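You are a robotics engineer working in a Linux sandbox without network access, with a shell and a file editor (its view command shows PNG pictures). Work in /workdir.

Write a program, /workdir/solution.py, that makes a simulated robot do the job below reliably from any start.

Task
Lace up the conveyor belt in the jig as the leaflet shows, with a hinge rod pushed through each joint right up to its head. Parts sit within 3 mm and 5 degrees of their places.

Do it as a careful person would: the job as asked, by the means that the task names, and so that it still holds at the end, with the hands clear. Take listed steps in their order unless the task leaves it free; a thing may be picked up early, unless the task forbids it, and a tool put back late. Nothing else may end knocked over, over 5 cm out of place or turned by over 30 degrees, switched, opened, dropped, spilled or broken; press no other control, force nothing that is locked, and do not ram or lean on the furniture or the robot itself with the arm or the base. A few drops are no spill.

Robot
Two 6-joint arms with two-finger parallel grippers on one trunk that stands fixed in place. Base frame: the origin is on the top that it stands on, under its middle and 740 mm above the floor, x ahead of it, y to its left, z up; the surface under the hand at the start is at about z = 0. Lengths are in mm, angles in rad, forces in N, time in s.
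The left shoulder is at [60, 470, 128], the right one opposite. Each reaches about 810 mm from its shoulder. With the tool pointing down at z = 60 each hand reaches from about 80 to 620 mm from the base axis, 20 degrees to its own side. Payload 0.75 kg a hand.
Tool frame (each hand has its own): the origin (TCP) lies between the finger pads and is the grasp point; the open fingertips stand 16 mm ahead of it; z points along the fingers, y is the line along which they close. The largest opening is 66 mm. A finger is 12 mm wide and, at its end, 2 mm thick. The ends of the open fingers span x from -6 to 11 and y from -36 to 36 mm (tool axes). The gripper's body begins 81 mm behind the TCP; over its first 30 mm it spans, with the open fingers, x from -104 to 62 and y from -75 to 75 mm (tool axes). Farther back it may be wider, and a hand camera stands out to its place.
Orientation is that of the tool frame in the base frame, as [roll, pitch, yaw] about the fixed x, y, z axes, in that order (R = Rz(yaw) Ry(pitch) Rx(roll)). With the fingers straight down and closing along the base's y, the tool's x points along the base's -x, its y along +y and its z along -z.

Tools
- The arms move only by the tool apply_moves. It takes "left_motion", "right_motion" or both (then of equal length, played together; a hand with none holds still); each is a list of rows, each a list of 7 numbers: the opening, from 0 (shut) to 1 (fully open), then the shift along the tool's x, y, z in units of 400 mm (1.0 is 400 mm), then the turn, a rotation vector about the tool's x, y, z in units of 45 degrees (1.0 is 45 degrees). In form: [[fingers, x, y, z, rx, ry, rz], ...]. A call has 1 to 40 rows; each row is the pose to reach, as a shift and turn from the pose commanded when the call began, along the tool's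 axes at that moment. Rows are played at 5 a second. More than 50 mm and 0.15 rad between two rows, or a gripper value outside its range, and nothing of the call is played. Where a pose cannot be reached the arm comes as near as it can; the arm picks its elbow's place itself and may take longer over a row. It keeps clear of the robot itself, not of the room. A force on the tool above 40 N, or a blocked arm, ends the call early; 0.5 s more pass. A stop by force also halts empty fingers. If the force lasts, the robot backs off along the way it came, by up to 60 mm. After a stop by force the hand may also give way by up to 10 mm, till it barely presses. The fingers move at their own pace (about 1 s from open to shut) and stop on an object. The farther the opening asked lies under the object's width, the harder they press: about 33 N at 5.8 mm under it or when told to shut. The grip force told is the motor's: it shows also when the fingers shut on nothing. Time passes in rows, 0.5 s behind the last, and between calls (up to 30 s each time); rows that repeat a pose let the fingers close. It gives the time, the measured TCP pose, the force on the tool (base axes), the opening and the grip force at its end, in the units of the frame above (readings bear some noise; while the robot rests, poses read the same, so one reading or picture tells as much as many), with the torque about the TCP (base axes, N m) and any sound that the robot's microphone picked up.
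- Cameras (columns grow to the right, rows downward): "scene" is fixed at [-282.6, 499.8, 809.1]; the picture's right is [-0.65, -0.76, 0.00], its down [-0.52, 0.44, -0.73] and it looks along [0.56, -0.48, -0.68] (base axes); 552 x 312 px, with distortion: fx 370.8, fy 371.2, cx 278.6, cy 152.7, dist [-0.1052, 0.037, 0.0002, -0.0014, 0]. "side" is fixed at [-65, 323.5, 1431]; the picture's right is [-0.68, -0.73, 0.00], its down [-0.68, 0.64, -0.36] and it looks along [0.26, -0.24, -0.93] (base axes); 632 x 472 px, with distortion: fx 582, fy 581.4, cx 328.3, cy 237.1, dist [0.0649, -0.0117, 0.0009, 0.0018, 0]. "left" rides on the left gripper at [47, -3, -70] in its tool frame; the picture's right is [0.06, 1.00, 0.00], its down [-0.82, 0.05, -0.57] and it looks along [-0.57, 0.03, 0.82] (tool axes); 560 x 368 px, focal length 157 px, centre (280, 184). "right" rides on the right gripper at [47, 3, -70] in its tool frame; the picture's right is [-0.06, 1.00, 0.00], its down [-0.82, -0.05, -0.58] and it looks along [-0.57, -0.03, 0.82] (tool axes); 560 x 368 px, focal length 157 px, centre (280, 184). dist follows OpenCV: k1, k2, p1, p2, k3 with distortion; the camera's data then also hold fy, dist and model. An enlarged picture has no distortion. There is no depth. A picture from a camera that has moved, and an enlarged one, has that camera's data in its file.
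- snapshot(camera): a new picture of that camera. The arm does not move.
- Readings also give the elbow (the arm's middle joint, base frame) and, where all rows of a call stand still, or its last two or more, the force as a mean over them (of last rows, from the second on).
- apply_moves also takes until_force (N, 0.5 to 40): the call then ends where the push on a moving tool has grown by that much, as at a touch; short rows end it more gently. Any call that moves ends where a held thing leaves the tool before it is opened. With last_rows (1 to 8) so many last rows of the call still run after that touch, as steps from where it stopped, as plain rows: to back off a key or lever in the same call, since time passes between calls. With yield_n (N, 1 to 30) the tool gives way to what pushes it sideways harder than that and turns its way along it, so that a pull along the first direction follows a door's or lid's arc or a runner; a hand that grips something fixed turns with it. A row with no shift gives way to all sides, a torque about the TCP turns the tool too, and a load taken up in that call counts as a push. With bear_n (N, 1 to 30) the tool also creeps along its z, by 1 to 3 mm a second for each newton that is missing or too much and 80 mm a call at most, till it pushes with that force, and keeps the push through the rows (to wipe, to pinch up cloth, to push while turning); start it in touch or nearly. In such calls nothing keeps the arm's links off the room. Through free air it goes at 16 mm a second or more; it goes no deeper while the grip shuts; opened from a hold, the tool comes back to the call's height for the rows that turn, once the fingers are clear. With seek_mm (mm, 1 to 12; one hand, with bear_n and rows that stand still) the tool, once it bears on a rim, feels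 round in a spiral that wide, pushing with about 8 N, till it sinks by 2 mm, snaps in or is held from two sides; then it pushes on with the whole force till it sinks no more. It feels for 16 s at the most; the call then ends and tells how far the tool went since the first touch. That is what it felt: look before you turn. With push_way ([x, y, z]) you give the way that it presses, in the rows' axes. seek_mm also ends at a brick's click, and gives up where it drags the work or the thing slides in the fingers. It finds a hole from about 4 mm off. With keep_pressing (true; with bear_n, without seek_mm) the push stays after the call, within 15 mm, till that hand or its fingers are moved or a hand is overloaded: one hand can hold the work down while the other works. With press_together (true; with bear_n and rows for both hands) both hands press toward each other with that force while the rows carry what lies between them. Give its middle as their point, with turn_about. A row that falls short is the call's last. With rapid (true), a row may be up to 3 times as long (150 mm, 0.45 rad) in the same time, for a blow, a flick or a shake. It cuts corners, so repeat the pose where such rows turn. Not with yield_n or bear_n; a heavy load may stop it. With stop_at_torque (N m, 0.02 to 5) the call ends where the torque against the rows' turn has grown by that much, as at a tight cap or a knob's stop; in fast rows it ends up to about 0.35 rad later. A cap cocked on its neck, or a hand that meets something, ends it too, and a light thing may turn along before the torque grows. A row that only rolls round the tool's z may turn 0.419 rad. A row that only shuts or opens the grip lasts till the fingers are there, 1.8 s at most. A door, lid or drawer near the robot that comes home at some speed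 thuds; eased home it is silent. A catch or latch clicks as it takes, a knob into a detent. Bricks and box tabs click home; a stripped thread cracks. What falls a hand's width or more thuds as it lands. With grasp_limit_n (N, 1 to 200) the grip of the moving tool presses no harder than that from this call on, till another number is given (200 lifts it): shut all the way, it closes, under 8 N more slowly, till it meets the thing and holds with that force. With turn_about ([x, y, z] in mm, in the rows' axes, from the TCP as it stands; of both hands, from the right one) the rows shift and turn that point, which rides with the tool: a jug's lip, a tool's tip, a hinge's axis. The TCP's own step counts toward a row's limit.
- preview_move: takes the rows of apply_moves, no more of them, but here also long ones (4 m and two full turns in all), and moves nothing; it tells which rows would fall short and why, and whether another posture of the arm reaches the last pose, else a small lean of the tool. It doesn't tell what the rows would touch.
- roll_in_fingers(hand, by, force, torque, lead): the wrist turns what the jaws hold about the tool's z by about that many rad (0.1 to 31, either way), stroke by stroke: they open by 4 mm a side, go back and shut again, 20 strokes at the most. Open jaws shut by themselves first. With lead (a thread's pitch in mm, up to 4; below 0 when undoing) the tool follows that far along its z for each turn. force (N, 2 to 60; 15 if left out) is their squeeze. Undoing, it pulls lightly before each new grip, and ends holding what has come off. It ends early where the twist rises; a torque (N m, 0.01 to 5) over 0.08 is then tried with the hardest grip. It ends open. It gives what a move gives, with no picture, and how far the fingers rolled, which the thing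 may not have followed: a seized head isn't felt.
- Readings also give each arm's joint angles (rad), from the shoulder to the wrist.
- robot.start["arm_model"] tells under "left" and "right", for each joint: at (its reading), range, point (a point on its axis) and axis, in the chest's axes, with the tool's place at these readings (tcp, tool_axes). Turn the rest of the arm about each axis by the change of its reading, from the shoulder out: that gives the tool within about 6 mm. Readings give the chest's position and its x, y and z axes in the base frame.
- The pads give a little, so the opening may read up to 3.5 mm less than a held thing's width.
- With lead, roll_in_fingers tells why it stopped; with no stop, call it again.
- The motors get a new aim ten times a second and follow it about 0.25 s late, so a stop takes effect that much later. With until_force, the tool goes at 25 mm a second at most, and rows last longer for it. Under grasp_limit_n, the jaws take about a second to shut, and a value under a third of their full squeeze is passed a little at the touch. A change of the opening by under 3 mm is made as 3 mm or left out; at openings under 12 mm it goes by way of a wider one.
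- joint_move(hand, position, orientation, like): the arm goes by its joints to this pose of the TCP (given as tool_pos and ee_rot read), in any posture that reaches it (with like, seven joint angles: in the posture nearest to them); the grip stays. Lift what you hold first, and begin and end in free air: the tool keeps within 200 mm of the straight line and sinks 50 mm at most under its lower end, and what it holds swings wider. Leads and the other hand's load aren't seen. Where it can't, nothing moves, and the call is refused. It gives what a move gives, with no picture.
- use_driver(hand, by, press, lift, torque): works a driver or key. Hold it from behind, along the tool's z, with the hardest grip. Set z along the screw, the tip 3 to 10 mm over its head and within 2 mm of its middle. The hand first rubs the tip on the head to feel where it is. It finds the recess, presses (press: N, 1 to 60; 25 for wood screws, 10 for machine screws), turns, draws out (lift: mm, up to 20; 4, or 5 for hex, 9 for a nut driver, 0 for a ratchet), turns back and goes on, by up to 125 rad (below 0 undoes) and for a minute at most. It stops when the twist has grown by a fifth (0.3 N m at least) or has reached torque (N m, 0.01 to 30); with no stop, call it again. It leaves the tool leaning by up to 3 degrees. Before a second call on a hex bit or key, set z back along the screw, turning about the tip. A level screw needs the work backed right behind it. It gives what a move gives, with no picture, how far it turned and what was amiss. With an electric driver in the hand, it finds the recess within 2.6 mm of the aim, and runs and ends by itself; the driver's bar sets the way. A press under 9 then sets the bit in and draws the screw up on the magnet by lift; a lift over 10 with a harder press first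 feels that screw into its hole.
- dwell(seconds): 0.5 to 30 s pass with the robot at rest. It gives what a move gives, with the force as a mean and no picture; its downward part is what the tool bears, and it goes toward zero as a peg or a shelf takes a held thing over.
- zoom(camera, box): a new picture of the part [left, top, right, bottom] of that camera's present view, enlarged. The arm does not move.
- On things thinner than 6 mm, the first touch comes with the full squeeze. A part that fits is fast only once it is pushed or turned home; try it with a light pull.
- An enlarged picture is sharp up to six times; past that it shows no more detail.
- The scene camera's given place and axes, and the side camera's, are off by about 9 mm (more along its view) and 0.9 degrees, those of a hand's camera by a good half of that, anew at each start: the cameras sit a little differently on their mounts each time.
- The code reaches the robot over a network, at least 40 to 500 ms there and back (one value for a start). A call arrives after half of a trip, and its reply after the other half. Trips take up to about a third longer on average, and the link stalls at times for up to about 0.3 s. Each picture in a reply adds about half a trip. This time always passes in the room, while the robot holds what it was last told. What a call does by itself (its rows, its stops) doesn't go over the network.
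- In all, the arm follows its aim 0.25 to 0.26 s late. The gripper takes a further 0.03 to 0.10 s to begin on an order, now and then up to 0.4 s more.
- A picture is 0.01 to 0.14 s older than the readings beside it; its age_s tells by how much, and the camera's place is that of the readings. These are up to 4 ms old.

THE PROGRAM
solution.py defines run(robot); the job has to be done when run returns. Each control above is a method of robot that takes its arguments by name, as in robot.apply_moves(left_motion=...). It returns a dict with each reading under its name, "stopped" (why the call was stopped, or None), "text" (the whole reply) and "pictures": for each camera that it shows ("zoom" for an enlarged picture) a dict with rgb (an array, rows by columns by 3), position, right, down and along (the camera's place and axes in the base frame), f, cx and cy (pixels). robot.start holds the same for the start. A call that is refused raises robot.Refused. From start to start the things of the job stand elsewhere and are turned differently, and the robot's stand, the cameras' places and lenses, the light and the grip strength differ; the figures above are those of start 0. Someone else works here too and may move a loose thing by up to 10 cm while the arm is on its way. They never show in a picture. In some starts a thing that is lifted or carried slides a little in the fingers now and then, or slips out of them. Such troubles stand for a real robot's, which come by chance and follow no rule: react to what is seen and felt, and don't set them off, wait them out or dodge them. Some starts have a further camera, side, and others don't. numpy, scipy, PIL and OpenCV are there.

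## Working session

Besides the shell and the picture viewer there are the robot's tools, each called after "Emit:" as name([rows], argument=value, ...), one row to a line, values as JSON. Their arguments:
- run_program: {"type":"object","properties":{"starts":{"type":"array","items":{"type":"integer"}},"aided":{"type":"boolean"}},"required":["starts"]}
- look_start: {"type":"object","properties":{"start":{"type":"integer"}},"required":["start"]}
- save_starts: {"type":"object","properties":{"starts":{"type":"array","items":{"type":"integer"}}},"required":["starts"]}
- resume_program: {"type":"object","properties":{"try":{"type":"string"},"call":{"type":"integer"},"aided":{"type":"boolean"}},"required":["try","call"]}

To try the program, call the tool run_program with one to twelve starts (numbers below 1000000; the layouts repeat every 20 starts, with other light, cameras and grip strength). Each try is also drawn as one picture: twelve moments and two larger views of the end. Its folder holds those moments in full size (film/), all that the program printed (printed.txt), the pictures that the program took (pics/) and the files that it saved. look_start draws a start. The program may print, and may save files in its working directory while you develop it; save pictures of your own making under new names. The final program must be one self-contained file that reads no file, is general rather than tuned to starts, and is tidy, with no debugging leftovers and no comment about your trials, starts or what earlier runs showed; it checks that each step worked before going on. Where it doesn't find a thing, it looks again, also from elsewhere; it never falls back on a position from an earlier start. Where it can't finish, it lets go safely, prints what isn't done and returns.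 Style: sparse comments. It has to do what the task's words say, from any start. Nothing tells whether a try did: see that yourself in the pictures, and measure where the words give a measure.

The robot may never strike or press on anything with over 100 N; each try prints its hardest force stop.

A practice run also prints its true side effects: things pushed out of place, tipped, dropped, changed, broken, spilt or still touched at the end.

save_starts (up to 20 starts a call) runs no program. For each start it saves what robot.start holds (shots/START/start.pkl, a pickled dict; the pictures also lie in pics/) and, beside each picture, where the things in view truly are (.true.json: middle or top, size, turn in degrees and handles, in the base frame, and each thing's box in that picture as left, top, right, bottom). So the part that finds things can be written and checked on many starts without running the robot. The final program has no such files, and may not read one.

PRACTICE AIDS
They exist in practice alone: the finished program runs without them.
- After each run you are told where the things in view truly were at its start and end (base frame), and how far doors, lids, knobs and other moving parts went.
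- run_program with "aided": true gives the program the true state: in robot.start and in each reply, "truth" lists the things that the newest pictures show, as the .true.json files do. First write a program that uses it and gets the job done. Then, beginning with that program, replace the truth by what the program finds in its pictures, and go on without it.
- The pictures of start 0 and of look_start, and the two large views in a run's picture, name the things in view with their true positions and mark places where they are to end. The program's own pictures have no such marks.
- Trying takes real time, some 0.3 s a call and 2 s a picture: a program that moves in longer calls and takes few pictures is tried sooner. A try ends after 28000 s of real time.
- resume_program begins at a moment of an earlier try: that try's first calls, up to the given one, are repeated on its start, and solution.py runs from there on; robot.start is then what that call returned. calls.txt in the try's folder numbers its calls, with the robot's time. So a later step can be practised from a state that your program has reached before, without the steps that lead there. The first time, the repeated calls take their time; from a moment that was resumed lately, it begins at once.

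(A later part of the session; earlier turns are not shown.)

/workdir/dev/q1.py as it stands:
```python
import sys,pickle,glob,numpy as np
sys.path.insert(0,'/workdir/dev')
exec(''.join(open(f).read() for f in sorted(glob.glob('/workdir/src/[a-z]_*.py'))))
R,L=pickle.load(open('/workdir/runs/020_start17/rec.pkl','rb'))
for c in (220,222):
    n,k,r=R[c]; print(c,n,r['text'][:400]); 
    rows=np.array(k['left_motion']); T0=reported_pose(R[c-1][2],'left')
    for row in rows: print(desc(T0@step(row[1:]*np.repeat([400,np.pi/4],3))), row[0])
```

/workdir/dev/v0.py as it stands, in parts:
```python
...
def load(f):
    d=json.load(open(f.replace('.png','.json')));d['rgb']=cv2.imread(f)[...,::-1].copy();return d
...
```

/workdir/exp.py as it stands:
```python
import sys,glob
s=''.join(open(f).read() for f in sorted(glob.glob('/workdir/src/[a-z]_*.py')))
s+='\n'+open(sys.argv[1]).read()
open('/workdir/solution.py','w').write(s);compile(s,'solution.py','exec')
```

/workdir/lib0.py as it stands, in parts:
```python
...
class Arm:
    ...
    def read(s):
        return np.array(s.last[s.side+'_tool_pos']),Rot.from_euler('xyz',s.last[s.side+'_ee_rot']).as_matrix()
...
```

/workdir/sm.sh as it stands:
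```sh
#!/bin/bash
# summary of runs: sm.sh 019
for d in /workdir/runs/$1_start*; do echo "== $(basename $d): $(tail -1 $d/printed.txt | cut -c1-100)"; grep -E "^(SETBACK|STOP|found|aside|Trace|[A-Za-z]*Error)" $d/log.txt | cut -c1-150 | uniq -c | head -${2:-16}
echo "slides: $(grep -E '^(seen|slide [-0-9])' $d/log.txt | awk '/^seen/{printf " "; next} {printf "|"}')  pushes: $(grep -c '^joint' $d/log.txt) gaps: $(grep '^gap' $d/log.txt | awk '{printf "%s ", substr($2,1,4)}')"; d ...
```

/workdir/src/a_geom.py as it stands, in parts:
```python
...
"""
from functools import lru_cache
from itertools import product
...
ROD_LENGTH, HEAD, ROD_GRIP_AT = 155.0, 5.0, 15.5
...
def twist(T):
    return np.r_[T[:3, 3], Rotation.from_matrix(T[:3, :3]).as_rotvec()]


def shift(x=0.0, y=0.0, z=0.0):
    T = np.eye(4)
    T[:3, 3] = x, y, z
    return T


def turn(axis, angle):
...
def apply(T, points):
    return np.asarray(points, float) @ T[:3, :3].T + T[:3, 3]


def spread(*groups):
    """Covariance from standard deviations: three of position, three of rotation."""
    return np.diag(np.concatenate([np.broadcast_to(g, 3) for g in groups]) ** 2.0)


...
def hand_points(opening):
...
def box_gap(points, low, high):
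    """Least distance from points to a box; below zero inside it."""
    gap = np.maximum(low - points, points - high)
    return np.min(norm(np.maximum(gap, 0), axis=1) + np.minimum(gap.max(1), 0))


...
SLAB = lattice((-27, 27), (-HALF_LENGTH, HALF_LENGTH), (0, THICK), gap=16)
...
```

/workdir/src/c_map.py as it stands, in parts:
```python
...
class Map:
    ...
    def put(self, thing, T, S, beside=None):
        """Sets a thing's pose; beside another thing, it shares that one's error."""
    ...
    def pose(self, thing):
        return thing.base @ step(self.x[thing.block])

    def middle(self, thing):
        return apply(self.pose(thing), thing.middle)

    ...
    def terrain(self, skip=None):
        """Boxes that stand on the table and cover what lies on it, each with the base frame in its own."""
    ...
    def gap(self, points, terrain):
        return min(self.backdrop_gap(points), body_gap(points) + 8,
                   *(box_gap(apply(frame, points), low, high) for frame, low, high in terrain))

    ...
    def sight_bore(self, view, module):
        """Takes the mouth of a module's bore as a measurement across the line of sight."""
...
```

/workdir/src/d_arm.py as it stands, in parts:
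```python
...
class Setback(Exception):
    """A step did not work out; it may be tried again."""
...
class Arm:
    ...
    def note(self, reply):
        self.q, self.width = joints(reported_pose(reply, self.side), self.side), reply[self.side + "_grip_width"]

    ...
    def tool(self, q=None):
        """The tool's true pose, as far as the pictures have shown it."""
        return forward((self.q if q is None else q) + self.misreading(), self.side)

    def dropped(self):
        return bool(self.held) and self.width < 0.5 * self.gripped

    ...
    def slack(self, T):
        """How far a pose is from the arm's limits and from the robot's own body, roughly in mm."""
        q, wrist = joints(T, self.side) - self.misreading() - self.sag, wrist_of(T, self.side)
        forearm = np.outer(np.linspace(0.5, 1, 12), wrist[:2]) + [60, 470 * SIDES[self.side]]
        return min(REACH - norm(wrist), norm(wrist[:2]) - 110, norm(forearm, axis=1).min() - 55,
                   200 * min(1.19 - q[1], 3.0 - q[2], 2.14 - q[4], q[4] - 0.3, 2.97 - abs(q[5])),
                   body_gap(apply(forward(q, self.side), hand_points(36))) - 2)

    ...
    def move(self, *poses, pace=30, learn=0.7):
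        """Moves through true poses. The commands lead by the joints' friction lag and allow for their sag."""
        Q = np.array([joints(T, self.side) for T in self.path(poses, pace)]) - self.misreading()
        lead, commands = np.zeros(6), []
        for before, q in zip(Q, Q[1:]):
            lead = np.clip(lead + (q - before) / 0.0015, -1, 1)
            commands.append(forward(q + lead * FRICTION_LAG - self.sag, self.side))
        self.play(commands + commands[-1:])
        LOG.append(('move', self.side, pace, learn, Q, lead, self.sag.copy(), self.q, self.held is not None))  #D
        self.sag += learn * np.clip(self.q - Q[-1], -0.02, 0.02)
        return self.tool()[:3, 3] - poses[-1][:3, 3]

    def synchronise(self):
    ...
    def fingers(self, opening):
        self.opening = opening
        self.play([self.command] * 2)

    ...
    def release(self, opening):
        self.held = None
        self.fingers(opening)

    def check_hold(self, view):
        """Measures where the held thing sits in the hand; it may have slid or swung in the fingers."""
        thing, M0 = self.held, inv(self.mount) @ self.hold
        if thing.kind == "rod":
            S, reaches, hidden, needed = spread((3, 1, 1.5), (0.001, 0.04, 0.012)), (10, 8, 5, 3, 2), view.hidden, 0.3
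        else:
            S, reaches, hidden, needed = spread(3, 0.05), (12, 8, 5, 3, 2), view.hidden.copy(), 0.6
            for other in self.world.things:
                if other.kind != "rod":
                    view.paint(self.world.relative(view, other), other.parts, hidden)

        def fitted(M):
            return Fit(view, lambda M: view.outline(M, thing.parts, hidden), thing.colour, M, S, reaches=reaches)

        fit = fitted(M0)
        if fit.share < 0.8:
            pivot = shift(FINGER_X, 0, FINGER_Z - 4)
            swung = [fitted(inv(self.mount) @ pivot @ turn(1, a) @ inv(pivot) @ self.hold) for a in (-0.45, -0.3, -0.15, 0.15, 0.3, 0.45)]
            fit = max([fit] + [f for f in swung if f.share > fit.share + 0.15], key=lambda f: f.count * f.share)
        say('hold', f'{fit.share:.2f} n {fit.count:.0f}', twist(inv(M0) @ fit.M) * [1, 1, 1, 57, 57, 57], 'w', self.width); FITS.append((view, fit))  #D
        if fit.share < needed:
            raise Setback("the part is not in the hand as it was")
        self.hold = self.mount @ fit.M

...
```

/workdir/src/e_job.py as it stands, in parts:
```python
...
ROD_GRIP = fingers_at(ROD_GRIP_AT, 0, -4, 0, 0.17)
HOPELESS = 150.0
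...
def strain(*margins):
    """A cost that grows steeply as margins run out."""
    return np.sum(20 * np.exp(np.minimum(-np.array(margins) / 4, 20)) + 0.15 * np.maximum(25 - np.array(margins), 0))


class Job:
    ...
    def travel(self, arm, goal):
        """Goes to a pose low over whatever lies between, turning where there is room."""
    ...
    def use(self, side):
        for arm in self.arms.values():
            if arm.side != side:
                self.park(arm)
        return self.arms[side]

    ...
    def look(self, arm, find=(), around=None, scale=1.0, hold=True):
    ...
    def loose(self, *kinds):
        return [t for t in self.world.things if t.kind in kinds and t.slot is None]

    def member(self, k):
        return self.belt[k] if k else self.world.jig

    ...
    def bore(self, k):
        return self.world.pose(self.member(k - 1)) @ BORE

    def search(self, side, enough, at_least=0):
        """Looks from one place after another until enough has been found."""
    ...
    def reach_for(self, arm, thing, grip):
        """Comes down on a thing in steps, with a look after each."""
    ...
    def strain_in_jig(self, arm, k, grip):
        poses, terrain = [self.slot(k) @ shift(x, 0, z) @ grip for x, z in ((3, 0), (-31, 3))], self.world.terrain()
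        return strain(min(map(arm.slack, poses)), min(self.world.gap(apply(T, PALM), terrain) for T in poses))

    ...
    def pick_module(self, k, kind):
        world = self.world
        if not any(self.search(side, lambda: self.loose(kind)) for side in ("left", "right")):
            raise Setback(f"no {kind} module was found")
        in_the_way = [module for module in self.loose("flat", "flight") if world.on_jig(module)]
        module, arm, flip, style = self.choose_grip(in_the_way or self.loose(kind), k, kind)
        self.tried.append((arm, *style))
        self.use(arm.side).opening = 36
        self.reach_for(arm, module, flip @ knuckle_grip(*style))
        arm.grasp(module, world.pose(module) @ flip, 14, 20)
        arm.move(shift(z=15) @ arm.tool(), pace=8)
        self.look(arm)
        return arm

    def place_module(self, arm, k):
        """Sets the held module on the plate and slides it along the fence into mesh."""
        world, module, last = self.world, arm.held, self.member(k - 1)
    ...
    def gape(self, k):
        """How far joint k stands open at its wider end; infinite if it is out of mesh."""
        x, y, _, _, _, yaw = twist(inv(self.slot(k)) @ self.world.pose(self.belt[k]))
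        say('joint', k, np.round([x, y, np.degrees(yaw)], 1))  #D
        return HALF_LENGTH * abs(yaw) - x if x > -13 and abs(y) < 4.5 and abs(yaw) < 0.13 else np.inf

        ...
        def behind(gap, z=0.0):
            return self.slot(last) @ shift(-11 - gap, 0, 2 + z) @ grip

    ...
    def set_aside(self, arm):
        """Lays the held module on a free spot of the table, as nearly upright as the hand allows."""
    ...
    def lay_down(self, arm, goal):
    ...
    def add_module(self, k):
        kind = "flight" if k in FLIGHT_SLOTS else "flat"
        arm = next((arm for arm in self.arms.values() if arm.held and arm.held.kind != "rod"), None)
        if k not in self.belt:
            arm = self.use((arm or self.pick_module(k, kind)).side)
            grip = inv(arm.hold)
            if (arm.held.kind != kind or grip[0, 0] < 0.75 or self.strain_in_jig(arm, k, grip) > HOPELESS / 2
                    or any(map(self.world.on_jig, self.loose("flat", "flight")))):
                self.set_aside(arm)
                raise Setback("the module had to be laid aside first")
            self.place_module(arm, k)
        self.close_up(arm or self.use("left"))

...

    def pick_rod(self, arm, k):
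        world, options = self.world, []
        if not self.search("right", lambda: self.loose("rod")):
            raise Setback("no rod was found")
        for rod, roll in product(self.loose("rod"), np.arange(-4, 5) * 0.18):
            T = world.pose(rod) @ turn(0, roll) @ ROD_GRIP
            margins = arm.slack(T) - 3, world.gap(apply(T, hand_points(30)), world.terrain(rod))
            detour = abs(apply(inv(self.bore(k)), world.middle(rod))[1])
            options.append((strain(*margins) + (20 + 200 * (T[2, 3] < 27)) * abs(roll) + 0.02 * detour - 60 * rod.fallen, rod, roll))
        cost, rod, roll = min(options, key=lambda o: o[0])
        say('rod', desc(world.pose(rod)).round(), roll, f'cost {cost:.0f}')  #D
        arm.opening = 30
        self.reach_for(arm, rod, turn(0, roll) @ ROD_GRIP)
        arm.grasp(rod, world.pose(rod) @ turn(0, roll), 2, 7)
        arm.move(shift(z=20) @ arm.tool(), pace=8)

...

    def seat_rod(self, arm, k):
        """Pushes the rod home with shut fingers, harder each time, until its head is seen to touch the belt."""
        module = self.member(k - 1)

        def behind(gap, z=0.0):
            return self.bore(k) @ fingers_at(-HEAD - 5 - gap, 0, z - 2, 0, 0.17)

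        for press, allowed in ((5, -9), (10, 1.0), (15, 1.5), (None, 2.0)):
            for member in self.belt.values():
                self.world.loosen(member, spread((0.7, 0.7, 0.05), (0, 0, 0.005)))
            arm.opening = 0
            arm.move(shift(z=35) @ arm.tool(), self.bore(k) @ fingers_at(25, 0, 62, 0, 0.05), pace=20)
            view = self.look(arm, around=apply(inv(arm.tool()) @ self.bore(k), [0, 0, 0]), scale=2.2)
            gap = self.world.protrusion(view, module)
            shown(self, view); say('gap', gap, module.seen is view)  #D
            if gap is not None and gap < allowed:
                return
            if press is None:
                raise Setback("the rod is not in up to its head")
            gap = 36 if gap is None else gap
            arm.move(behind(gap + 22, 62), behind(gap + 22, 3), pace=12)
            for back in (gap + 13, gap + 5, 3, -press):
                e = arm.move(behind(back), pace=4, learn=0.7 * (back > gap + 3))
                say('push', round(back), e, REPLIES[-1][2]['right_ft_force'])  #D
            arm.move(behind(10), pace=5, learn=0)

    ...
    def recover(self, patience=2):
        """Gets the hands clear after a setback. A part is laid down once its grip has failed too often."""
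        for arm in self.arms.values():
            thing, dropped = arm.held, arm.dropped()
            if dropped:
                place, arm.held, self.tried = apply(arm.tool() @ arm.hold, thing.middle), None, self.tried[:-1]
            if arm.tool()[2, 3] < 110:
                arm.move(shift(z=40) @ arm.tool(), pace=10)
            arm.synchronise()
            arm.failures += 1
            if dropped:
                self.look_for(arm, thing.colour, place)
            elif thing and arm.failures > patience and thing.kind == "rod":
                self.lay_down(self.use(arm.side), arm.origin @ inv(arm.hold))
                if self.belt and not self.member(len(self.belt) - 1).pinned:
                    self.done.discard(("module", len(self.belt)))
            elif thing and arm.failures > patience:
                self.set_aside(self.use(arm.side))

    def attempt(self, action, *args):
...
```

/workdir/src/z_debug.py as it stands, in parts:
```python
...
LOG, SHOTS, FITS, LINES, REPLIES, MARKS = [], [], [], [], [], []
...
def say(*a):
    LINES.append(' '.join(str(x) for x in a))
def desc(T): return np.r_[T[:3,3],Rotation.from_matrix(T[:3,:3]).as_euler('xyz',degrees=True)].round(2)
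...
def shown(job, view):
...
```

```bash
cd /workdir && sed -i "s/R\[c-1\]\[2\],'left'/R[c-2 if c==222 else c-1][2],'left'/" dev/q1.py && python dev/q1.py | tail -22; python - <<'E'
import pickle
R,L=pickle.load(open('/workdir/runs/020_start17/rec.pkl','rb'))
print(R[222][2]['text'][-500:])
E
```

```text
left_elbow: [88.1, 291.9, 374.9]
right_tool_pos: [308.6, -401.5, 281.4]
right_ee_rot: [-3.061, -0.239, -1.564]
right_ft_force: [-0.6, -0
[ 363.3  159.    50.3 -177.6  -18.    -4.6] 0.0
[ 364.4  159.7   72.8 -177.5  -18.2   -4.3] 0.0
[ 365.3  160.3   95.3 -177.3  -18.4   -3.9] 0.0
[ 366.2  160.9  117.7 -177.2  -18.6   -3.6] 0.0
[ 350.4  145.6  110.2 -176.9  -18.2   -3.7] 0.0
[ 335.4  130.8  110.3 -177.3  -18.4   -3.8] 0.0
[ 320.4  116.1  109.4 -177.8  -18.4   -3.9] 0.0
[ 305.3  101.4  109.5 -178.2  -18.5   -4. ] 0.0
[ 290.2   86.8  109.7 -178.7  -18.6   -4.1] 0.0
[ 275.    72.2  109.8 -179.1  -18.6   -4.2] 0.0
[ 259.9   57.7  110.  -179.5  -18.7   -4.2] 0.0
[ 244.7   43.3  110.2 -179.9  -18.8   -4.3] 0.0
[229.5  28.9 110.2 179.7 -18.8  -4.3] 0.0
[214.3  14.7 110.1 179.4 -18.8  -4.3] 0.0
[198.5  -0.4 100.3 178.8 -18.8  -4.5] 0.0
[197.    2.9  83.4 179.4 -18.6  -5. ] 0.0
[196.1   3.   70.1 179.4 -18.5  -5.2] 0.0
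[196.1   3.   70.1 179.4 -18.5  -5.2] 0.0
1.674]
left_elbow: [88.1, 291.9, 374.9]
right_tool_pos: [308.6, -401.5, 281.4]
right_ee_rot: [-3.061, -0.239, -1.564]
right_ft_force: [-0.6, -0.3, -0.2]
right_moment: [-0.01, 0.05, 0.01]
right_grip_width: 0.0
right_grasp_force: 24.4
right_joint angles: [0.463, -0.319, 0.0, 1.744, -0.255, 1.744, -1.166]
right_elbow: [26.9, -486.9, 432.0]
left joints allow a turn about the tool's z of: [1.396, -4.712]
chest position: [0.2, 0.1, 127.9]
chest axes: [[1.0, 0.0, 0.0], [0.0, 1.0, 0.0], [0.0, 0.0, 1.0]]
```

```bash
cd /workdir && python - <<'E'
import pickle,numpy as np
R,L=pickle.load(open('/workdir/runs/020_start17/rec.pkl','rb'))
for c in range(212,230):
    n,k,r=R[c]
    if 'left_tool_pos' in r: print(c,n,list(k)[:1],r['time_s'],r['left_tool_pos'],r['left_ee_rot'],r['left_ft_force'],r['left_grip_width'],r['stopped'])
    else: print(c,n,list(r['pictures'].values())[0]['position'])
E
```

```text
212 apply_moves ['left_motion'] 387.2 [369.6, 158.1, 85.2] [-3.114, -0.354, -0.072] [0.3, -2.8, 1.6] 36.0 None
213 snapshot [389.3 158.  167. ]
214 apply_moves ['left_motion'] 389.5 [368.4, 156.5, 46.9] [-3.114, -0.342, -0.084] [1.3, -0.3, 2.8] 36.0 None
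215 snapshot [388.7 156.2 128.4]
216 apply_moves ['left_motion'] 391.6 [367.1, 156.6, 30.2] [-3.115, -0.34, -0.078] [0.6, 0.6, 3.7] 36.0 None
217 apply_moves ['left_motion'] 393.1 [366.8, 155.0, 23.0] [-3.12, -0.341, -0.082] [0.7, -0.5, 2.3] 36.0 None
218 snapshot [387.4 154.9 104.5]
219 apply_moves ['left_motion'] 395.1 [366.2, 154.7, 22.3] [-3.122, -0.339, -0.082] [0.5, -0.2, 5.0] 17.4 None
220 apply_moves ['left_motion'] 396.4 [363.3, 157.6, 30.0] [-3.107, -0.318, -0.084] [0.0, -1.3, -9.2] 17.4 None
221 snapshot [385.6 156.5 111.1]
222 apply_moves ['left_motion'] 401.0 [200.2, -0.7, 87.0] [3.107, -0.358, -0.087] [0.4, 0.0, 1.9] 17.7 None
223 snapshot [219.7   3.4 168.7]
224 apply_moves ['left_motion'] 403.3 [201.5, 0.7, 123.4] [3.114, -0.363, -0.077] [0.0, -0.1, -4.9] 17.7 None
225 apply_moves ['left_motion'] 405.2 [201.7, 0.1, 85.9] [3.11, -0.359, -0.087] [0.3, -1.7, 2.2] 17.7 None
226 snapshot [221.3   3.8 167.5]
227 apply_moves ['left_motion'] 407.6 [202.8, 2.0, 122.6] [3.119, -0.361, -0.082] [0.4, -0.5, -3.8] 17.7 None
228 apply_moves ['left_motion'] 409.4 [201.3, -0.2, 85.5] [3.11, -0.354, -0.084] [1.1, 0.0, 2.2] 17.7 None
229 snapshot [221.2   3.6 167.1]
```

View /tmp/m.png

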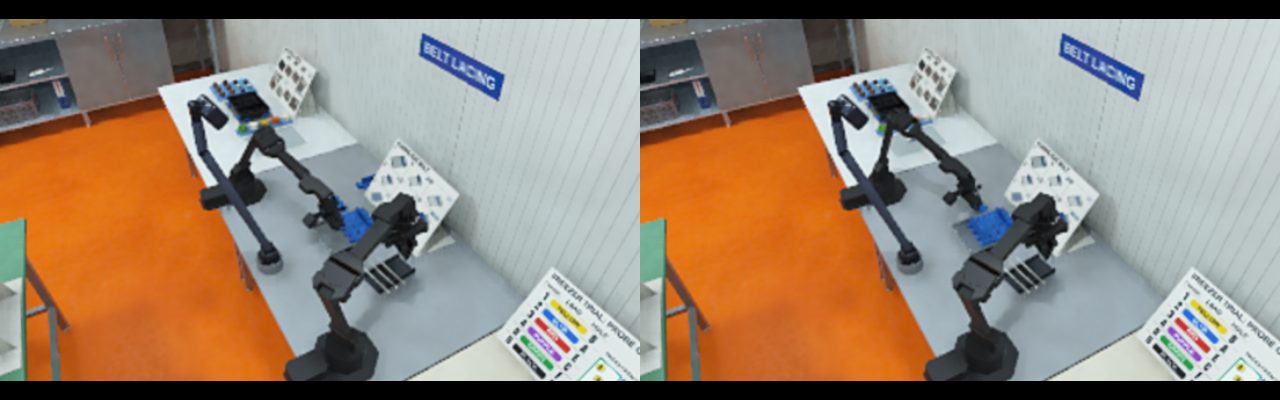

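```bash
cd /workdir && python - <<'E'
p='src/e_job.py'; s=open(p).read()
s=s.replace('''        arm.move(shift(z=15) @ arm.tool(), pace=8)
        self.look(arm)
        return arm
''','''        self.draw_clear(arm)
        arm.move(shift(z=30) @ arm.tool(), pace=8)
        return arm

    def draw_clear(self, arm):
        """Slides the held module out from the jig, under whose rim it may lie."""
        J = self.world.pose(self.world.jig)
        points = apply(inv(J) @ arm.tool() @ arm.hold, SLAB)
        for distance, way in product(range(0, 60, 4), np.array([[0, 1, 0], [0, -1, 0], [-1, 0, 0]])):
            if box_gap(points + distance * way, [-237, -82, -60], [55, 89, -3]) > 9 or points[:, 2].min() > -8:
                if distance:
                    say('draw clear', distance, way)  #D
                    arm.move(shift(*J[:3, :3] @ way * distance + [0, 0, 1]) @ arm.tool(), pace=4, learn=0)
                return
''')
s=s.replace('''            grip = inv(arm.hold)
            if (arm.held.kind != kind or grip[0, 0] < 0.75 or self.strain_in_jig(arm, k, grip) > HOPELESS / 2
                    or any(map(self.world.on_jig, self.loose("flat", "flight")))):
''','''            self.look(arm)
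            grip = inv(arm.hold)
            askew = grip[0, 0] < 0.75 or abs(grip[1, 1]) < 0.993 or self.strain_in_jig(arm, k, grip) > HOPELESS / 2
            if askew or arm.held.kind != kind or any(map(self.world.on_jig, self.loose("flat", "flight"))):
''')
s=s.replace('''            elif thing and arm.failures > patience and thing.kind == "rod":
                self.lay_down(self.use(arm.side), arm.origin @ inv(arm.hold))
                if self.belt and not self.member(len(self.belt) - 1).pinned:
                    self.done.discard(("module", len(self.belt)))
            elif thing and arm.failures > patience:
                self.set_aside(self.use(arm.side))
''','''            elif thing and arm.failures > patience and thing.kind == "rod":
                self.lay_down(self.use(arm.side), arm.origin @ inv(arm.hold))
            elif thing and arm.failures > patience:
                self.set_aside(self.use(arm.side))
            if thing and not arm.held and self.belt and not self.member(len(self.belt) - 1).pinned:
                self.done.discard(("module", len(self.belt)))
''')
open(p,'w').write(s)
p='src/d_arm.py'; s=open(p).read()
s=s.replace('''            swung = [fitted(inv(self.mount) @ pivot @ turn(1, a) @ inv(pivot) @ self.hold) for a in (-0.45, -0.3, -0.15, 0.15, 0.3, 0.45)]
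''','''            swings = [*product((0, 1, 2), (-0.3, -0.15, 0.15, 0.3)), (1, -0.45), (1, 0.45)]
            swung = [fitted(inv(self.mount) @ pivot @ turn(*swing) @ inv(pivot) @ self.hold) for swing in swings]
''')
open(p,'w').write(s)
E
grep -n "hold" runs/020_start17/log.txt | awk '{print $2}' | tr '\n' ' '; echo; for d in runs/020_start*; do echo $d $(grep "^hold" $d/log.txt | awk '{print $2}' | sort | head -8 | tr '\n' ' '); done
```

```text
0.77 0.79 0.78 0.84 1.00 1.00 0.91 0.92 0.90 0.93 1.00 0.99 0.94 0.93 0.93 0.93 0.91 0.88 0.87 0.88 0.83 0.05 0.07 0.13 0.92 0.84 0.83 0.82 0.84 0.85 0.85 0.87 0.82 0.85 0.92 0.81 0.89 0.91 0.85 0.87 0.90 0.84 0.88 0.89 0.92 0.81 0.77 0.77 0.76 0.70 0.69 0.75 0.71 0.73 0.91 0.85 0.85 0.88 0.87 0.82 0.79 
runs/020_start11 0.68 0.69 0.74 0.75 0.77 0.78 0.79 0.80
runs/020_start12 0.70 0.74 0.75 0.77 0.77 0.80 0.80 0.82
runs/020_start14 0.76 0.78 0.78 0.80 0.80 0.80 0.81 0.81
runs/020_start17 0.05 0.07 0.13 0.69 0.70 0.71 0.73 0.75
runs/020_start20 0.82 0.86 0.86 0.86 0.91 0.91 0.92 0.94
runs/020_start22 0.79 0.81 0.83 0.84 0.85 0.85 0.86 0.86
runs/020_start4 0.73 0.74 0.75 0.75 0.78 0.80 0.81 0.81
runs/020_start9 0.78 0.78 0.80 0.87 0.88 0.88 0.89 0.89
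```

```bash
cd /workdir && python - <<'E'
p='src/e_job.py'; s=open(p).read()
a=s.index("    def pick_rod(self, arm, k):"); b=s.index("    def seat_rod(self, arm, k):")
new='''    def depth(self, k, T):
        """How far the tip of a rod at T is in bore k; below zero if it is not in."""
        x, y, z = apply(inv(self.bore(k)) @ T, [ROD_LENGTH, 0, 0])
        return x if np.hypot(y, z) < 6 else -np.inf

    def pick_rod(self, arm, k):
        world, options = self.world, []
        if not self.search("right", lambda: self.loose("rod")):
            raise Setback("no rod was found")
        started = [rod for rod in self.loose("rod") if self.depth(k, world.pose(rod)) > 0]
        for rod, roll in product(started or self.loose("rod"), np.arange(-4, 5) * 0.18):
            T = world.pose(rod) @ turn(0, roll) @ ROD_GRIP
            margins = arm.slack(T) - 3, world.gap(apply(T, hand_points(30)), world.terrain(rod))
            detour = abs(apply(inv(self.bore(k)), world.middle(rod))[1])
            options.append((strain(*margins) + (20 + 200 * (T[2, 3] < 27)) * abs(roll) + 0.02 * detour - 60 * rod.fallen, rod, roll))
        cost, rod, roll = min(options, key=lambda o: o[0])
        say('rod', desc(world.pose(rod)).round(), roll, f'cost {cost:.0f}')  #D
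        arm.opening = 30
        self.reach_for(arm, rod, turn(0, roll) @ ROD_GRIP)
        arm.grasp(rod, world.pose(rod) @ turn(0, roll), 2, 7)
        if not started:
            arm.move(shift(z=20) @ arm.tool(), pace=8)

    def tip_at(self, arm, k, x, y=0.0, z=0.0):
        return self.bore(k) @ shift(x - ROD_LENGTH, y, z) @ inv(arm.hold)

    def aim_rod(self, arm, k):
        """Brings the held rod's tip before the bore, watching both through the slit between the fingers."""
        def offset():  #D
            return twist(inv(self.bore(k)) @ arm.tool() @ arm.hold @ shift(ROD_LENGTH)) * [1, 1, 1, 57.3, 57.3, 57.3]  #D
        def sight(hold=True):
            return self.look(arm, around=apply(arm.hold, [55, 0, 0]), scale=2.5, hold=hold)

        at, module = partial(self.tip_at, arm, k), self.member(k - 1)
        self.travel(arm, at(160, 0, 66))
        self.look(arm, hold=False)
        if self.gape(k) > 3:
            self.done.discard(("module", len(self.belt)))
            raise Setback("the joint is not closed")
        arm.move(at(-10, 0, 66), at(-10, 0, 22), pace=20)
        sight()
        say('tip', offset())  #D
        arm.move(at(-42, 0, 12), at(-30, 0, 5), pace=6)
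        view = sight(hold=False)
        if not self.world.sight_bore(view, module):
            raise Setback("the bore cannot be made out")
        shown(self, view); say('bore', offset())  #D
        for x, z in ((-22, 2), (-15, 0.5), (-9, 0)):
            arm.move(at(x, 0, z), pace=3)
        view = sight()
        self.world.sight_bore(view, module)
        shown(self, view); say('aimed', offset())  #D
        arm.move(at(-3), pace=3)

    def thread_rod(self, arm, k):
        """Feeds the held rod in as far as the fingers can go, wiggling it where it sticks."""
        def depth():
            return (inv(self.bore(k)) @ arm.tool() @ arm.hold)[0, 3] + ROD_LENGTH

        at, rod = partial(self.tip_at, arm, k), arm.held
        if self.depth(k, arm.tool() @ arm.hold) < 0:
            self.aim_rod(arm, k)
        try:
            for x in (x for x in (8, 24, 43, 62, 81, 100, 117) if x > depth()):
                for y, z in ((0, 0), (0, 1.5), (1.5, 0), (-1.5, 0), (0, -1.5)):
                    arm.move(at(x, y, z), pace=3 if x < 10 else 5, learn=0)
                    say('in', x, y, z, f'{depth():.1f}', REPLIES[-1][2]['right_ft_force'])  #D
                    if depth() > x - 5:
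                        break
                    arm.move(at(depth() - 6), pace=4, learn=0)
                else:
                    raise Setback("the rod did not go in")
        except Setback:
            if not arm.dropped():
                arm.move(at(-25), pace=6, learn=0)
            elif depth() > 4:
                self.world.put(rod, self.bore(k) @ shift(depth() - ROD_LENGTH), spread((6, 1, 3), (0.001, 0.025, 0.01)))
                self.world.things.append(rod)
                rod.fallen = False
                arm.release(26)
            raise
        arm.release(26)
        self.member(k - 1).pinned = True
        arm.move(shift(z=25) @ arm.tool(), pace=8, learn=0.3)

'''
s=s[:a]+new+s[b:]
s=s.replace('''                e = arm.move(behind(back), pace=4, learn=0.7 * (back > gap + 3))
                say('push', round(back), e, REPLIES[-1][2]['right_ft_force'])  #D''','''                arm.move(behind(back), pace=4, learn=0.7 * (back > gap + 3))
                say('push', round(back), (inv(behind(back)) @ arm.tool())[:3, 3], REPLIES[-1][2]['right_ft_force'])  #D''')
open(p,'w').write(s)
p='src/a_geom.py'; s=open(p).read()
s=s.replace("from functools import lru_cache","from functools import lru_cache, partial")
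open(p,'w').write(s)
p='src/d_arm.py'; s=open(p).read()
s=s.replace("(12, 8, 5, 3, 2), view.hidden.copy(), 0.6","(12, 8, 5, 3, 2), view.hidden.copy(), 0.5")
s=s.replace("        return self.tool()[:3, 3] - poses[-1][:3, 3]\n","")
open(p,'w').write(s)
E
grep -n "= arm.move\|= self.move" src/*.py
cat > e8.py <<'E'
# drop injection: PLAN = {(what, k): row budget}
import random
_grasp, _play = Arm.grasp, Arm.play
STATE = dict(count={}, budget=None)
def make_plan(robot):
    rnd = random.Random(int(abs(robot.start['left_tool_pos'][0] * 1000 + robot.start['right_tool_pos'][1] * 77)) + SEED)
    return {('blue', rnd.randint(1, 5)): rnd.randint(4, 24), ('white', rnd.randint(1, 5)): rnd.choice([rnd.randint(3, 28), rnd.randint(3, 28), rnd.randint(28, 95)])}
SEED = 0
def grasp(self, thing, T, low, high):
    _grasp(self, thing, T, low, high)
    n = STATE['count'][thing.colour] = STATE['count'].get(thing.colour, 0) + 1
    STATE['budget'] = STATE['plan'].get((thing.colour, n))
def play(self, commands):
    b = STATE['budget']
    if self.held and b is not None:
        if b < len(commands):
            STATE['budget'] = None
            if b: _play(self, commands[:b])
            say('DROP', self.held.kind, desc(self.tool() @ self.hold).round())
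            for o in (0.5, 0):
                reply = self.robot.apply_moves(**{self.side + '_motion': [[o, 0, 0, 0, 0, 0, 0]]})
            self.note(reply)
            if self.dropped(): raise Setback('the part slipped out of the hand')
            say('not dropped'); return _play(self, commands[b:])
        STATE['budget'] = b - len(commands)
    _play(self, commands)
Arm.grasp, Arm.play = grasp, play
_run0 = _run
def _run(robot):
    STATE['plan'] = make_plan(robot); say('PLAN', STATE['plan']); _run0(robot)
E
python exp.py e8.py; sed -i 's/\^(SETBACK|STOP|found/^(SETBACK|DROP|draw|STOP|found/' sm.sh
```

```text
(no output)
```

Emit:
run_program(starts=[17,21,23,25,26,27,28,30])

```text
start 17: the program ran to its end; ended at 731 s after 410 calls; force stops 0; side effects: none; picture: runs/021_start17/film.png
truly, at the start (base frame, mm): flight module middle [208.0, 374.0, 26.0], turned -161.0 degrees; hinge rod middle [308.0, -260.0, 25.0], turned 8.0 degrees; flat belt module middle [98.0, 131.0, 8.0], turned 159.0 degrees; hinge rod middle [344.0, -255.0, 25.0], turned -172.0 degrees; flat belt module middle [288.0, 228.0, 8.0], turned -62.0 degrees; hinge rod middle [379.0, -250.0, 25.0], turned -172.0 degrees; flight module middle [614.0, 245.0, 26.0], turned -2.0 degrees; hinge rod middle [413.0, -245.0, 25.0], turned -172.0 degrees; flat belt module middle [398.0, 160.0, 8.0], turned -89.0 degrees; hinge rod middle [448.0, -240.0, 25.0], turned -172.0 degrees; rod rack middle [378.0, -251.0, 13.0], turned -82.0 degrees; family tray lid middle [355.0, 795.0, 14.0], turned 0.0 degrees
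truly, at the end (base frame, mm): flight module middle [417.0, 6.0, 54.0], turned 90.0 degrees; hinge rod middle [359.0, 3.0, 35.0], turned 179.0 degrees; flat belt module middle [340.0, 6.0, 36.0], turned -91.0 degrees; hinge rod middle [320.0, 3.0, 35.0], turned 179.0 degrees; flat belt module middle [378.0, 6.0, 36.0], turned -91.0 degrees; hinge rod middle [281.0, 4.0, 35.0], turned 179.0 degrees; flight module middle [301.0, 6.0, 54.0], turned 89.0 degrees; hinge rod middle [398.0, 3.0, 35.0], turned 180.0 degrees; flat belt module middle [263.0, 6.0, 36.0], turned -91.0 degrees; hinge rod middle [436.0, 1.0, 36.0], turned -180.0 degrees; rod rack middle [374.0, -251.0, 13.0], turned -83.0 degrees
Setback: the part slipped out of the hand
solution.py:711: UserWarning: Gimbal lock detected. Setting third angle to zero since it is not possible to uniquely determine all angles.
  found = self.adopt(view, *self.fallen_module(view, options[0][1]), fallen=True)
Setback: the part slipped out of the hand
The belt is laced.

start 21: the program ran to its end; ended at 774 s after 389 calls; force stops 0; side effects: none; picture: runs/021_start21/film.png
truly, at the start (base frame, mm): flight module middle [295.0, 432.0, 26.0], turned -147.0 degrees; hinge rod middle [256.0, -262.0, 25.0], turned -11.0 degrees; flat belt module middle [175.0, 269.0, 8.0], turned 101.0 degrees; hinge rod middle [292.0, -269.0, 25.0], turned 169.0 degrees; flat belt module middle [267.0, 202.0, 8.0], turned -97.0 degrees; hinge rod middle [326.0, -275.0, 25.0], turned 169.0 degrees; flight module middle [450.0, 296.0, 26.0], turned 87.0 degrees; hinge rod middle [361.0, -282.0, 25.0], turned 169.0 degrees; flat belt module middle [357.0, 231.0, 8.0], turned -90.0 degrees; hinge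 rod middle [395.0, -288.0, 25.0], turned 169.0 degrees; rod rack middle [326.0, -276.0, 13.0], turned -101.0 degrees; family tray lid middle [305.0, 795.0, 14.0], turned 0.0 degrees; probe chart middle [584.0, -855.0, 133.0], turned -90.0 degrees; leaflet middle [568.0, -78.0, 133.0], turned -92.0 degrees
truly, at the end (base frame, mm): flight module middle [367.0, 5.0, 54.0], turned 90.0 degrees; hinge rod middle [273.0, 3.0, 35.0], turned 0.0 degrees; flat belt module middle [330.0, 6.0, 36.0], turned 90.0 degrees; hinge rod middle [236.0, 3.0, 35.0], turned -180.0 degrees; flat belt module middle [292.0, 6.0, 36.0], turned -90.0 degrees; hinge rod middle [311.0, 3.0, 35.0], turned 180.0 degrees; flight module middle [255.0, 6.0, 54.0], turned 90.0 degrees; hinge rod middle [349.0, 1.0, 35.0], turned 0.0 degrees; flat belt module middle [217.0, 6.0, 36.0], turned -90.0 degrees; hinge rod middle [386.0, 2.0, 36.0], turned -180.0 degrees; rod rack middle [326.0, -275.0, 13.0], turned -100.0 degrees
Setback: the part slipped out of the hand
Setback: the module is of the other kind
Setback: the part slipped out of the hand
The belt is laced.

start 23: the program ran to its end; ended at 1080 s after 535 calls; force stops 0; side effects: none; picture: runs/021_start23/film.png
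truly, at the start (base frame, mm): flight module middle [350.0, 436.0, 26.0], turned -27.0 degrees; hinge rod middle [219.0, -227.0, 25.0], turned 11.0 degrees; flat belt module middle [176.0, -65.0, 8.0], turned 179.0 degrees; hinge rod middle [255.0, -219.0, 25.0], turned -169.0 degrees; flat belt module middle [319.0, 283.0, 8.0], turned -68.0 degrees; hinge rod middle [289.0, -213.0, 25.0], turned -169.0 degrees; flight module middle [508.0, 324.0, 26.0], turned -173.0 degrees; hinge rod middle [324.0, -206.0, 25.0], turned -169.0 degrees; flat belt module middle [41.0, 224.0, 8.0], turned -173.0 degrees; hinge rod middle [358.0, -199.0, 25.0], turned -169.0 degrees; rod rack middle [289.0, -213.0, 13.0], turned -79.0 degrees; probe chart middle [534.0, -805.0, 133.0], turned -90.0 degrees
truly, at the end (base frame, mm): flight module middle [317.0, 56.0, 54.0], turned 89.0 degrees; hinge rod middle [219.0, -227.0, 25.0], turned 11.0 degrees; flat belt module middle [176.0, -65.0, 8.0], turned 179.0 degrees; hinge rod middle [255.0, -220.0, 25.0], turned -169.0 degrees; flat belt module middle [319.0, 283.0, 8.0], turned -68.0 degrees; hinge rod middle [289.0, -213.0, 25.0], turned -169.0 degrees; flight module middle [508.0, 324.0, 26.0], turned -173.0 degrees; hinge rod middle [336.0, 47.0, 36.0], turned 180.0 degrees; flat belt module middle [279.0, 56.0, 36.0], turned 89.0 degrees; hinge rod middle [292.0, 59.0, 48.0], turned 7.0 degrees; rod rack middle [289.0, -213.0, 13.0], turned -79.0 degrees
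Setback: the part slipped out of the hand
Setback: the rod is not in up to its head
Setback: the rod is not in up to its head
Setback: the rod is not in up to its head
Setback: the rod is not in up to its head
Setback: the rod is not in up to its head
Setback: the rod is not in up to its head
Setback: the rod is not in up to its head
Setback: the rod is not in up to its head
Setback: the rod is not in up to its head
Setback: the rod is not in up to its head
Setback: the rod is not in up to its head
Setback: the rod is not in up to its head
Setback: the rod is not in up to its head
Setback: the rod is not in up to its head
Not done: rod 2, module 3, module 4, module 5, rod 3, rod 4, rod 5

start 25: the program ran to its end; ended at 644 s after 395 calls; force stops 0; side effects: none; picture: runs/021_start25/film.png
truly, at the start (base frame, mm): flight module middle [379.0, 362.0, 26.0], turned 3.0 degrees; hinge rod middle [288.0, -431.0, 25.0], turned 20.0 degrees; flat belt module middle [208.0, 236.0, 8.0], turned -81.0 degrees; hinge rod middle [322.0, -418.0, 25.0], turned -160.0 degrees; flat belt module middle [127.0, 51.0, 8.0], turned 83.0 degrees; hinge rod middle [355.0, -406.0, 25.0], turned -160.0 degrees; flight module middle [444.0, 225.0, 26.0], turned -88.0 degrees; hinge rod middle [388.0, -394.0, 25.0], turned -160.0 degrees; flat belt module middle [343.0, 165.0, 8.0], turned -73.0 degrees; hinge rod middle [421.0, -382.0, 25.0], turned -160.0 degrees; rod rack middle [355.0, -407.0, 13.0], turned -70.0 degrees; probe chart middle [584.0, -855.0, 133.0], turned -90.0 degrees
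truly, at the end (base frame, mm): flight module middle [254.0, 6.0, 54.0], turned 90.0 degrees; hinge rod middle [311.0, 3.0, 35.0], turned 0.0 degrees; flat belt module middle [330.0, 6.0, 36.0], turned -90.0 degrees; hinge rod middle [273.0, 3.0, 35.0], turned 180.0 degrees; flat belt module middle [216.0, 5.0, 36.0], turned 90.0 degrees; hinge rod middle [235.0, 3.0, 35.0], turned 180.0 degrees; flight module middle [368.0, 6.0, 54.0], turned -90.0 degrees; hinge rod middle [386.0, 1.0, 36.0], turned 180.0 degrees; flat belt module middle [292.0, 6.0, 36.0], turned -90.0 degrees; hinge rod middle [349.0, 3.0, 35.0], turned 180.0 degrees; rod rack middle [352.0, -406.0, 13.0], turned -69.0 degrees
Setback: the part slipped out of the hand
Setback: the module is of the other kind
solution.py:711: UserWarning: Gimbal lock detected. Setting third angle to zero since it is not possible to uniquely determine all angles.
  found = self.adopt(view, *self.fallen_module(view, options[0][1]), fallen=True)
Setback: the module is of the other kind
Setback: the part slipped out of the hand
The belt is laced.

start 26: the program ran to its end; ended at 665 s after 386 calls; force stops 0; side effects: none; picture: runs/021_start26/film.png
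truly, at the start (base frame, mm): flight module middle [432.0, 466.0, 26.0], turned 121.0 degrees; hinge rod middle [281.0, -268.0, 25.0], turned 20.0 degrees; flat belt module middle [240.0, 263.0, 8.0], turned -89.0 degrees; hinge rod middle [315.0, -255.0, 25.0], turned -160.0 degrees; flat belt module middle [93.0, 167.0, 8.0], turned -95.0 degrees; hinge rod middle [348.0, -243.0, 25.0], turned -160.0 degrees; flight module middle [351.0, 224.0, 26.0], turned 107.0 degrees; hinge rod middle [381.0, -231.0, 25.0], turned -160.0 degrees; flat belt module middle [360.0, -76.0, 8.0], turned 173.0 degrees; hinge rod middle [414.0, -219.0, 25.0], turned -160.0 degrees; rod rack middle [347.0, -244.0, 13.0], turned -70.0 degrees; probe chart middle [634.0, -805.0, 133.0], turned -90.0 degrees; family tray lid middle [355.0, 845.0, 14.0], turned 0.0 degrees
truly, at the end (base frame, mm): flight module middle [304.0, 56.0, 54.0], turned 90.0 degrees; hinge rod middle [285.0, 53.0, 35.0], turned 0.0 degrees; flat belt module middle [342.0, 56.0, 36.0], turned -90.0 degrees; hinge rod middle [323.0, 53.0, 35.0], turned 180.0 degrees; flat belt module middle [380.0, 55.0, 36.0], turned -90.0 degrees; hinge rod middle [361.0, 52.0, 35.0], turned 0.0 degrees; flight module middle [418.0, 56.0, 54.0], turned 90.0 degrees; hinge rod middle [399.0, 52.0, 35.0], turned -180.0 degrees; flat belt module middle [265.0, 56.0, 36.0], turned 90.0 degrees; hinge rod middle [437.0, 52.0, 36.0], turned 180.0 degrees; rod rack middle [345.0, -245.0, 13.0], turned -69.0 degrees
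Setback: the part slipped out of the hand
Setback: the part slipped out of the hand
The belt is laced.

start 27: the program ran to its end; ended at 831 s after 521 calls; force stops 0; side effects: none; picture: runs/021_start27/film.png
truly, at the start (base frame, mm): flight module middle [241.0, 410.0, 26.0], turned 130.0 degrees; hinge rod middle [197.0, -331.0, 25.0], turned -14.0 degrees; flat belt module middle [125.0, 100.0, 8.0], turned 29.0 degrees; hinge rod middle [232.0, -340.0, 25.0], turned 166.0 degrees; flat belt module middle [303.0, 224.0, 8.0], turned -73.0 degrees; hinge rod middle [266.0, -348.0, 25.0], turned 166.0 degrees; flight module middle [550.0, 275.0, 26.0], turned -115.0 degrees; hinge rod middle [300.0, -357.0, 25.0], turned 166.0 degrees; flat belt module middle [398.0, 175.0, 8.0], turned 90.0 degrees; hinge rod middle [334.0, -365.0, 25.0], turned 166.0 degrees; rod rack middle [265.0, -349.0, 13.0], turned -104.0 degrees
truly, at the end (base frame, mm): flight module middle [300.0, 6.0, 54.0], turned -90.0 degrees; hinge rod middle [281.0, 3.0, 35.0], turned 0.0 degrees; flat belt module middle [377.0, 5.0, 36.0], turned 90.0 degrees; hinge rod middle [319.0, 3.0, 35.0], turned 180.0 degrees; flat belt module middle [339.0, 6.0, 36.0], turned -90.0 degrees; hinge rod middle [358.0, 2.0, 35.0], turned -180.0 degrees; flight module middle [416.0, 4.0, 54.0], turned -90.0 degrees; hinge rod middle [396.0, 1.0, 35.0], turned 180.0 degrees; flat belt module middle [262.0, 6.0, 36.0], turned 90.0 degrees; hinge rod middle [435.0, 2.0, 36.0], turned -180.0 degrees; rod rack middle [262.0, -348.0, 13.0], turned -104.0 degrees
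Setback: the part slipped out of the hand
Setback: the part slipped out of the hand
solution.py:711: UserWarning: Gimbal lock detected. Setting third angle to zero since it is not possible to uniquely determine all angles.
  found = self.adopt(view, *self.fallen_module(view, options[0][1]), fallen=True)
Setback: the part slipped out of the hand
Setback: the module had to be laid aside first
Setback: the part slipped out of the hand
Setback: the part slipped out of the hand
Setback: the part slipped out of the hand
Setback: the rod did not go in
The belt is laced.

start 28: the program ran to its end; ended at 692 s after 423 calls; force stops 0; side effects: none; picture: runs/021_start28/film.png
truly, at the start (base frame, mm): flight module middle [91.0, 248.0, 26.0], turned 4.0 degrees; hinge rod middle [213.0, -327.0, 25.0], turned 15.0 degrees; flat belt module middle [103.0, 88.0, 8.0], turned -104.0 degrees; hinge rod middle [248.0, -318.0, 25.0], turned -165.0 degrees; flat belt module middle [315.0, 148.0, 8.0], turned 91.0 degrees; hinge rod middle [282.0, -309.0, 25.0], turned -165.0 degrees; flight module middle [449.0, 216.0, 26.0], turned 130.0 degrees; hinge rod middle [316.0, -300.0, 25.0], turned -165.0 degrees; flat belt module middle [310.0, 356.0, 8.0], turned -103.0 degrees; hinge rod middle [350.0, -291.0, 25.0], turned -165.0 degrees; rod rack middle [282.0, -310.0, 13.0], turned -75.0 degrees; leaflet middle [571.0, -104.0, 133.0], turned -95.0 degrees; family tray lid middle [305.0, 745.0, 14.0], turned 0.0 degrees
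truly, at the end (base frame, mm): flight module middle [367.0, -44.0, 54.0], turned -90.0 degrees; hinge rod middle [230.0, -47.0, 35.0], turned 0.0 degrees; flat belt module middle [212.0, -44.0, 36.0], turned 90.0 degrees; hinge rod middle [269.0, -48.0, 35.0], turned -180.0 degrees; flat belt module middle [328.0, -44.0, 36.0], turned 90.0 degrees; hinge rod middle [308.0, -48.0, 35.0], turned -180.0 degrees; flight module middle [250.0, -44.0, 54.0], turned 90.0 degrees; hinge rod middle [347.0, -47.0, 35.0], turned 180.0 degrees; flat belt module middle [289.0, -45.0, 36.0], turned 90.0 degrees; hinge rod middle [386.0, -48.0, 36.0], turned -180.0 degrees; rod rack middle [275.0, -312.0, 13.0], turned -76.0 degrees; family tray lid middle [305.0, 745.0, 14.0], turned 0.0 degrees; leaflet middle [571.0, -104.0, 133.0], turned -95.0 degrees
Setback: the rod did not go in
The belt is laced.

start 30: the program ran to its end; ended at 633 s after 383 calls; force stops 0; side effects: none; picture: runs/021_start30/film.png
truly, at the start (base frame, mm): flight module middle [347.0, 328.0, 26.0], turned 20.0 degrees; hinge rod middle [247.0, -470.0, 25.0], turned 18.0 degrees; flat belt module middle [38.0, 119.0, 8.0], turned -158.0 degrees; hinge rod middle [282.0, -459.0, 25.0], turned -162.0 degrees; flat belt module middle [181.0, 142.0, 8.0], turned -92.0 degrees; hinge rod middle [315.0, -448.0, 25.0], turned -162.0 degrees; flight module middle [341.0, 180.0, 26.0], turned -89.0 degrees; hinge rod middle [348.0, -438.0, 25.0], turned -162.0 degrees; flat belt module middle [260.0, 157.0, 8.0], turned -91.0 degrees; hinge rod middle [382.0, -427.0, 25.0], turned -162.0 degrees; rod rack middle [315.0, -449.0, 13.0], turned -72.0 degrees; family tray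 lid middle [205.0, 745.0, 14.0], turned 0.0 degrees; leaflet middle [489.0, -75.0, 133.0], turned -90.0 degrees
truly, at the end (base frame, mm): flight module middle [268.0, -44.0, 54.0], turned -90.0 degrees; hinge rod middle [136.0, -47.0, 35.0], turned 0.0 degrees; flat belt module middle [230.0, -45.0, 36.0], turned -90.0 degrees; hinge rod middle [286.0, -48.0, 36.0], turned -180.0 degrees; flat belt module middle [193.0, -45.0, 36.0], turned -90.0 degrees; hinge rod middle [249.0, -47.0, 35.0], turned 180.0 degrees; flight module middle [155.0, -44.0, 54.0], turned -90.0 degrees; hinge rod middle [211.0, -49.0, 35.0], turned -180.0 degrees; flat belt module middle [117.0, -44.0, 36.0], turned -90.0 degrees; hinge rod middle [174.0, -48.0, 35.0], turned -180.0 degrees; rod rack middle [313.0, -449.0, 13.0], turned -73.0 degrees; leaflet middle [489.0, -75.0, 133.0], turned -90.0 degrees; family tray lid middle [205.0, 745.0, 14.0], turned 0.0 degrees
Setback: the part slipped out of the hand
Setback: the part is no longer where it was
The belt is laced.
```

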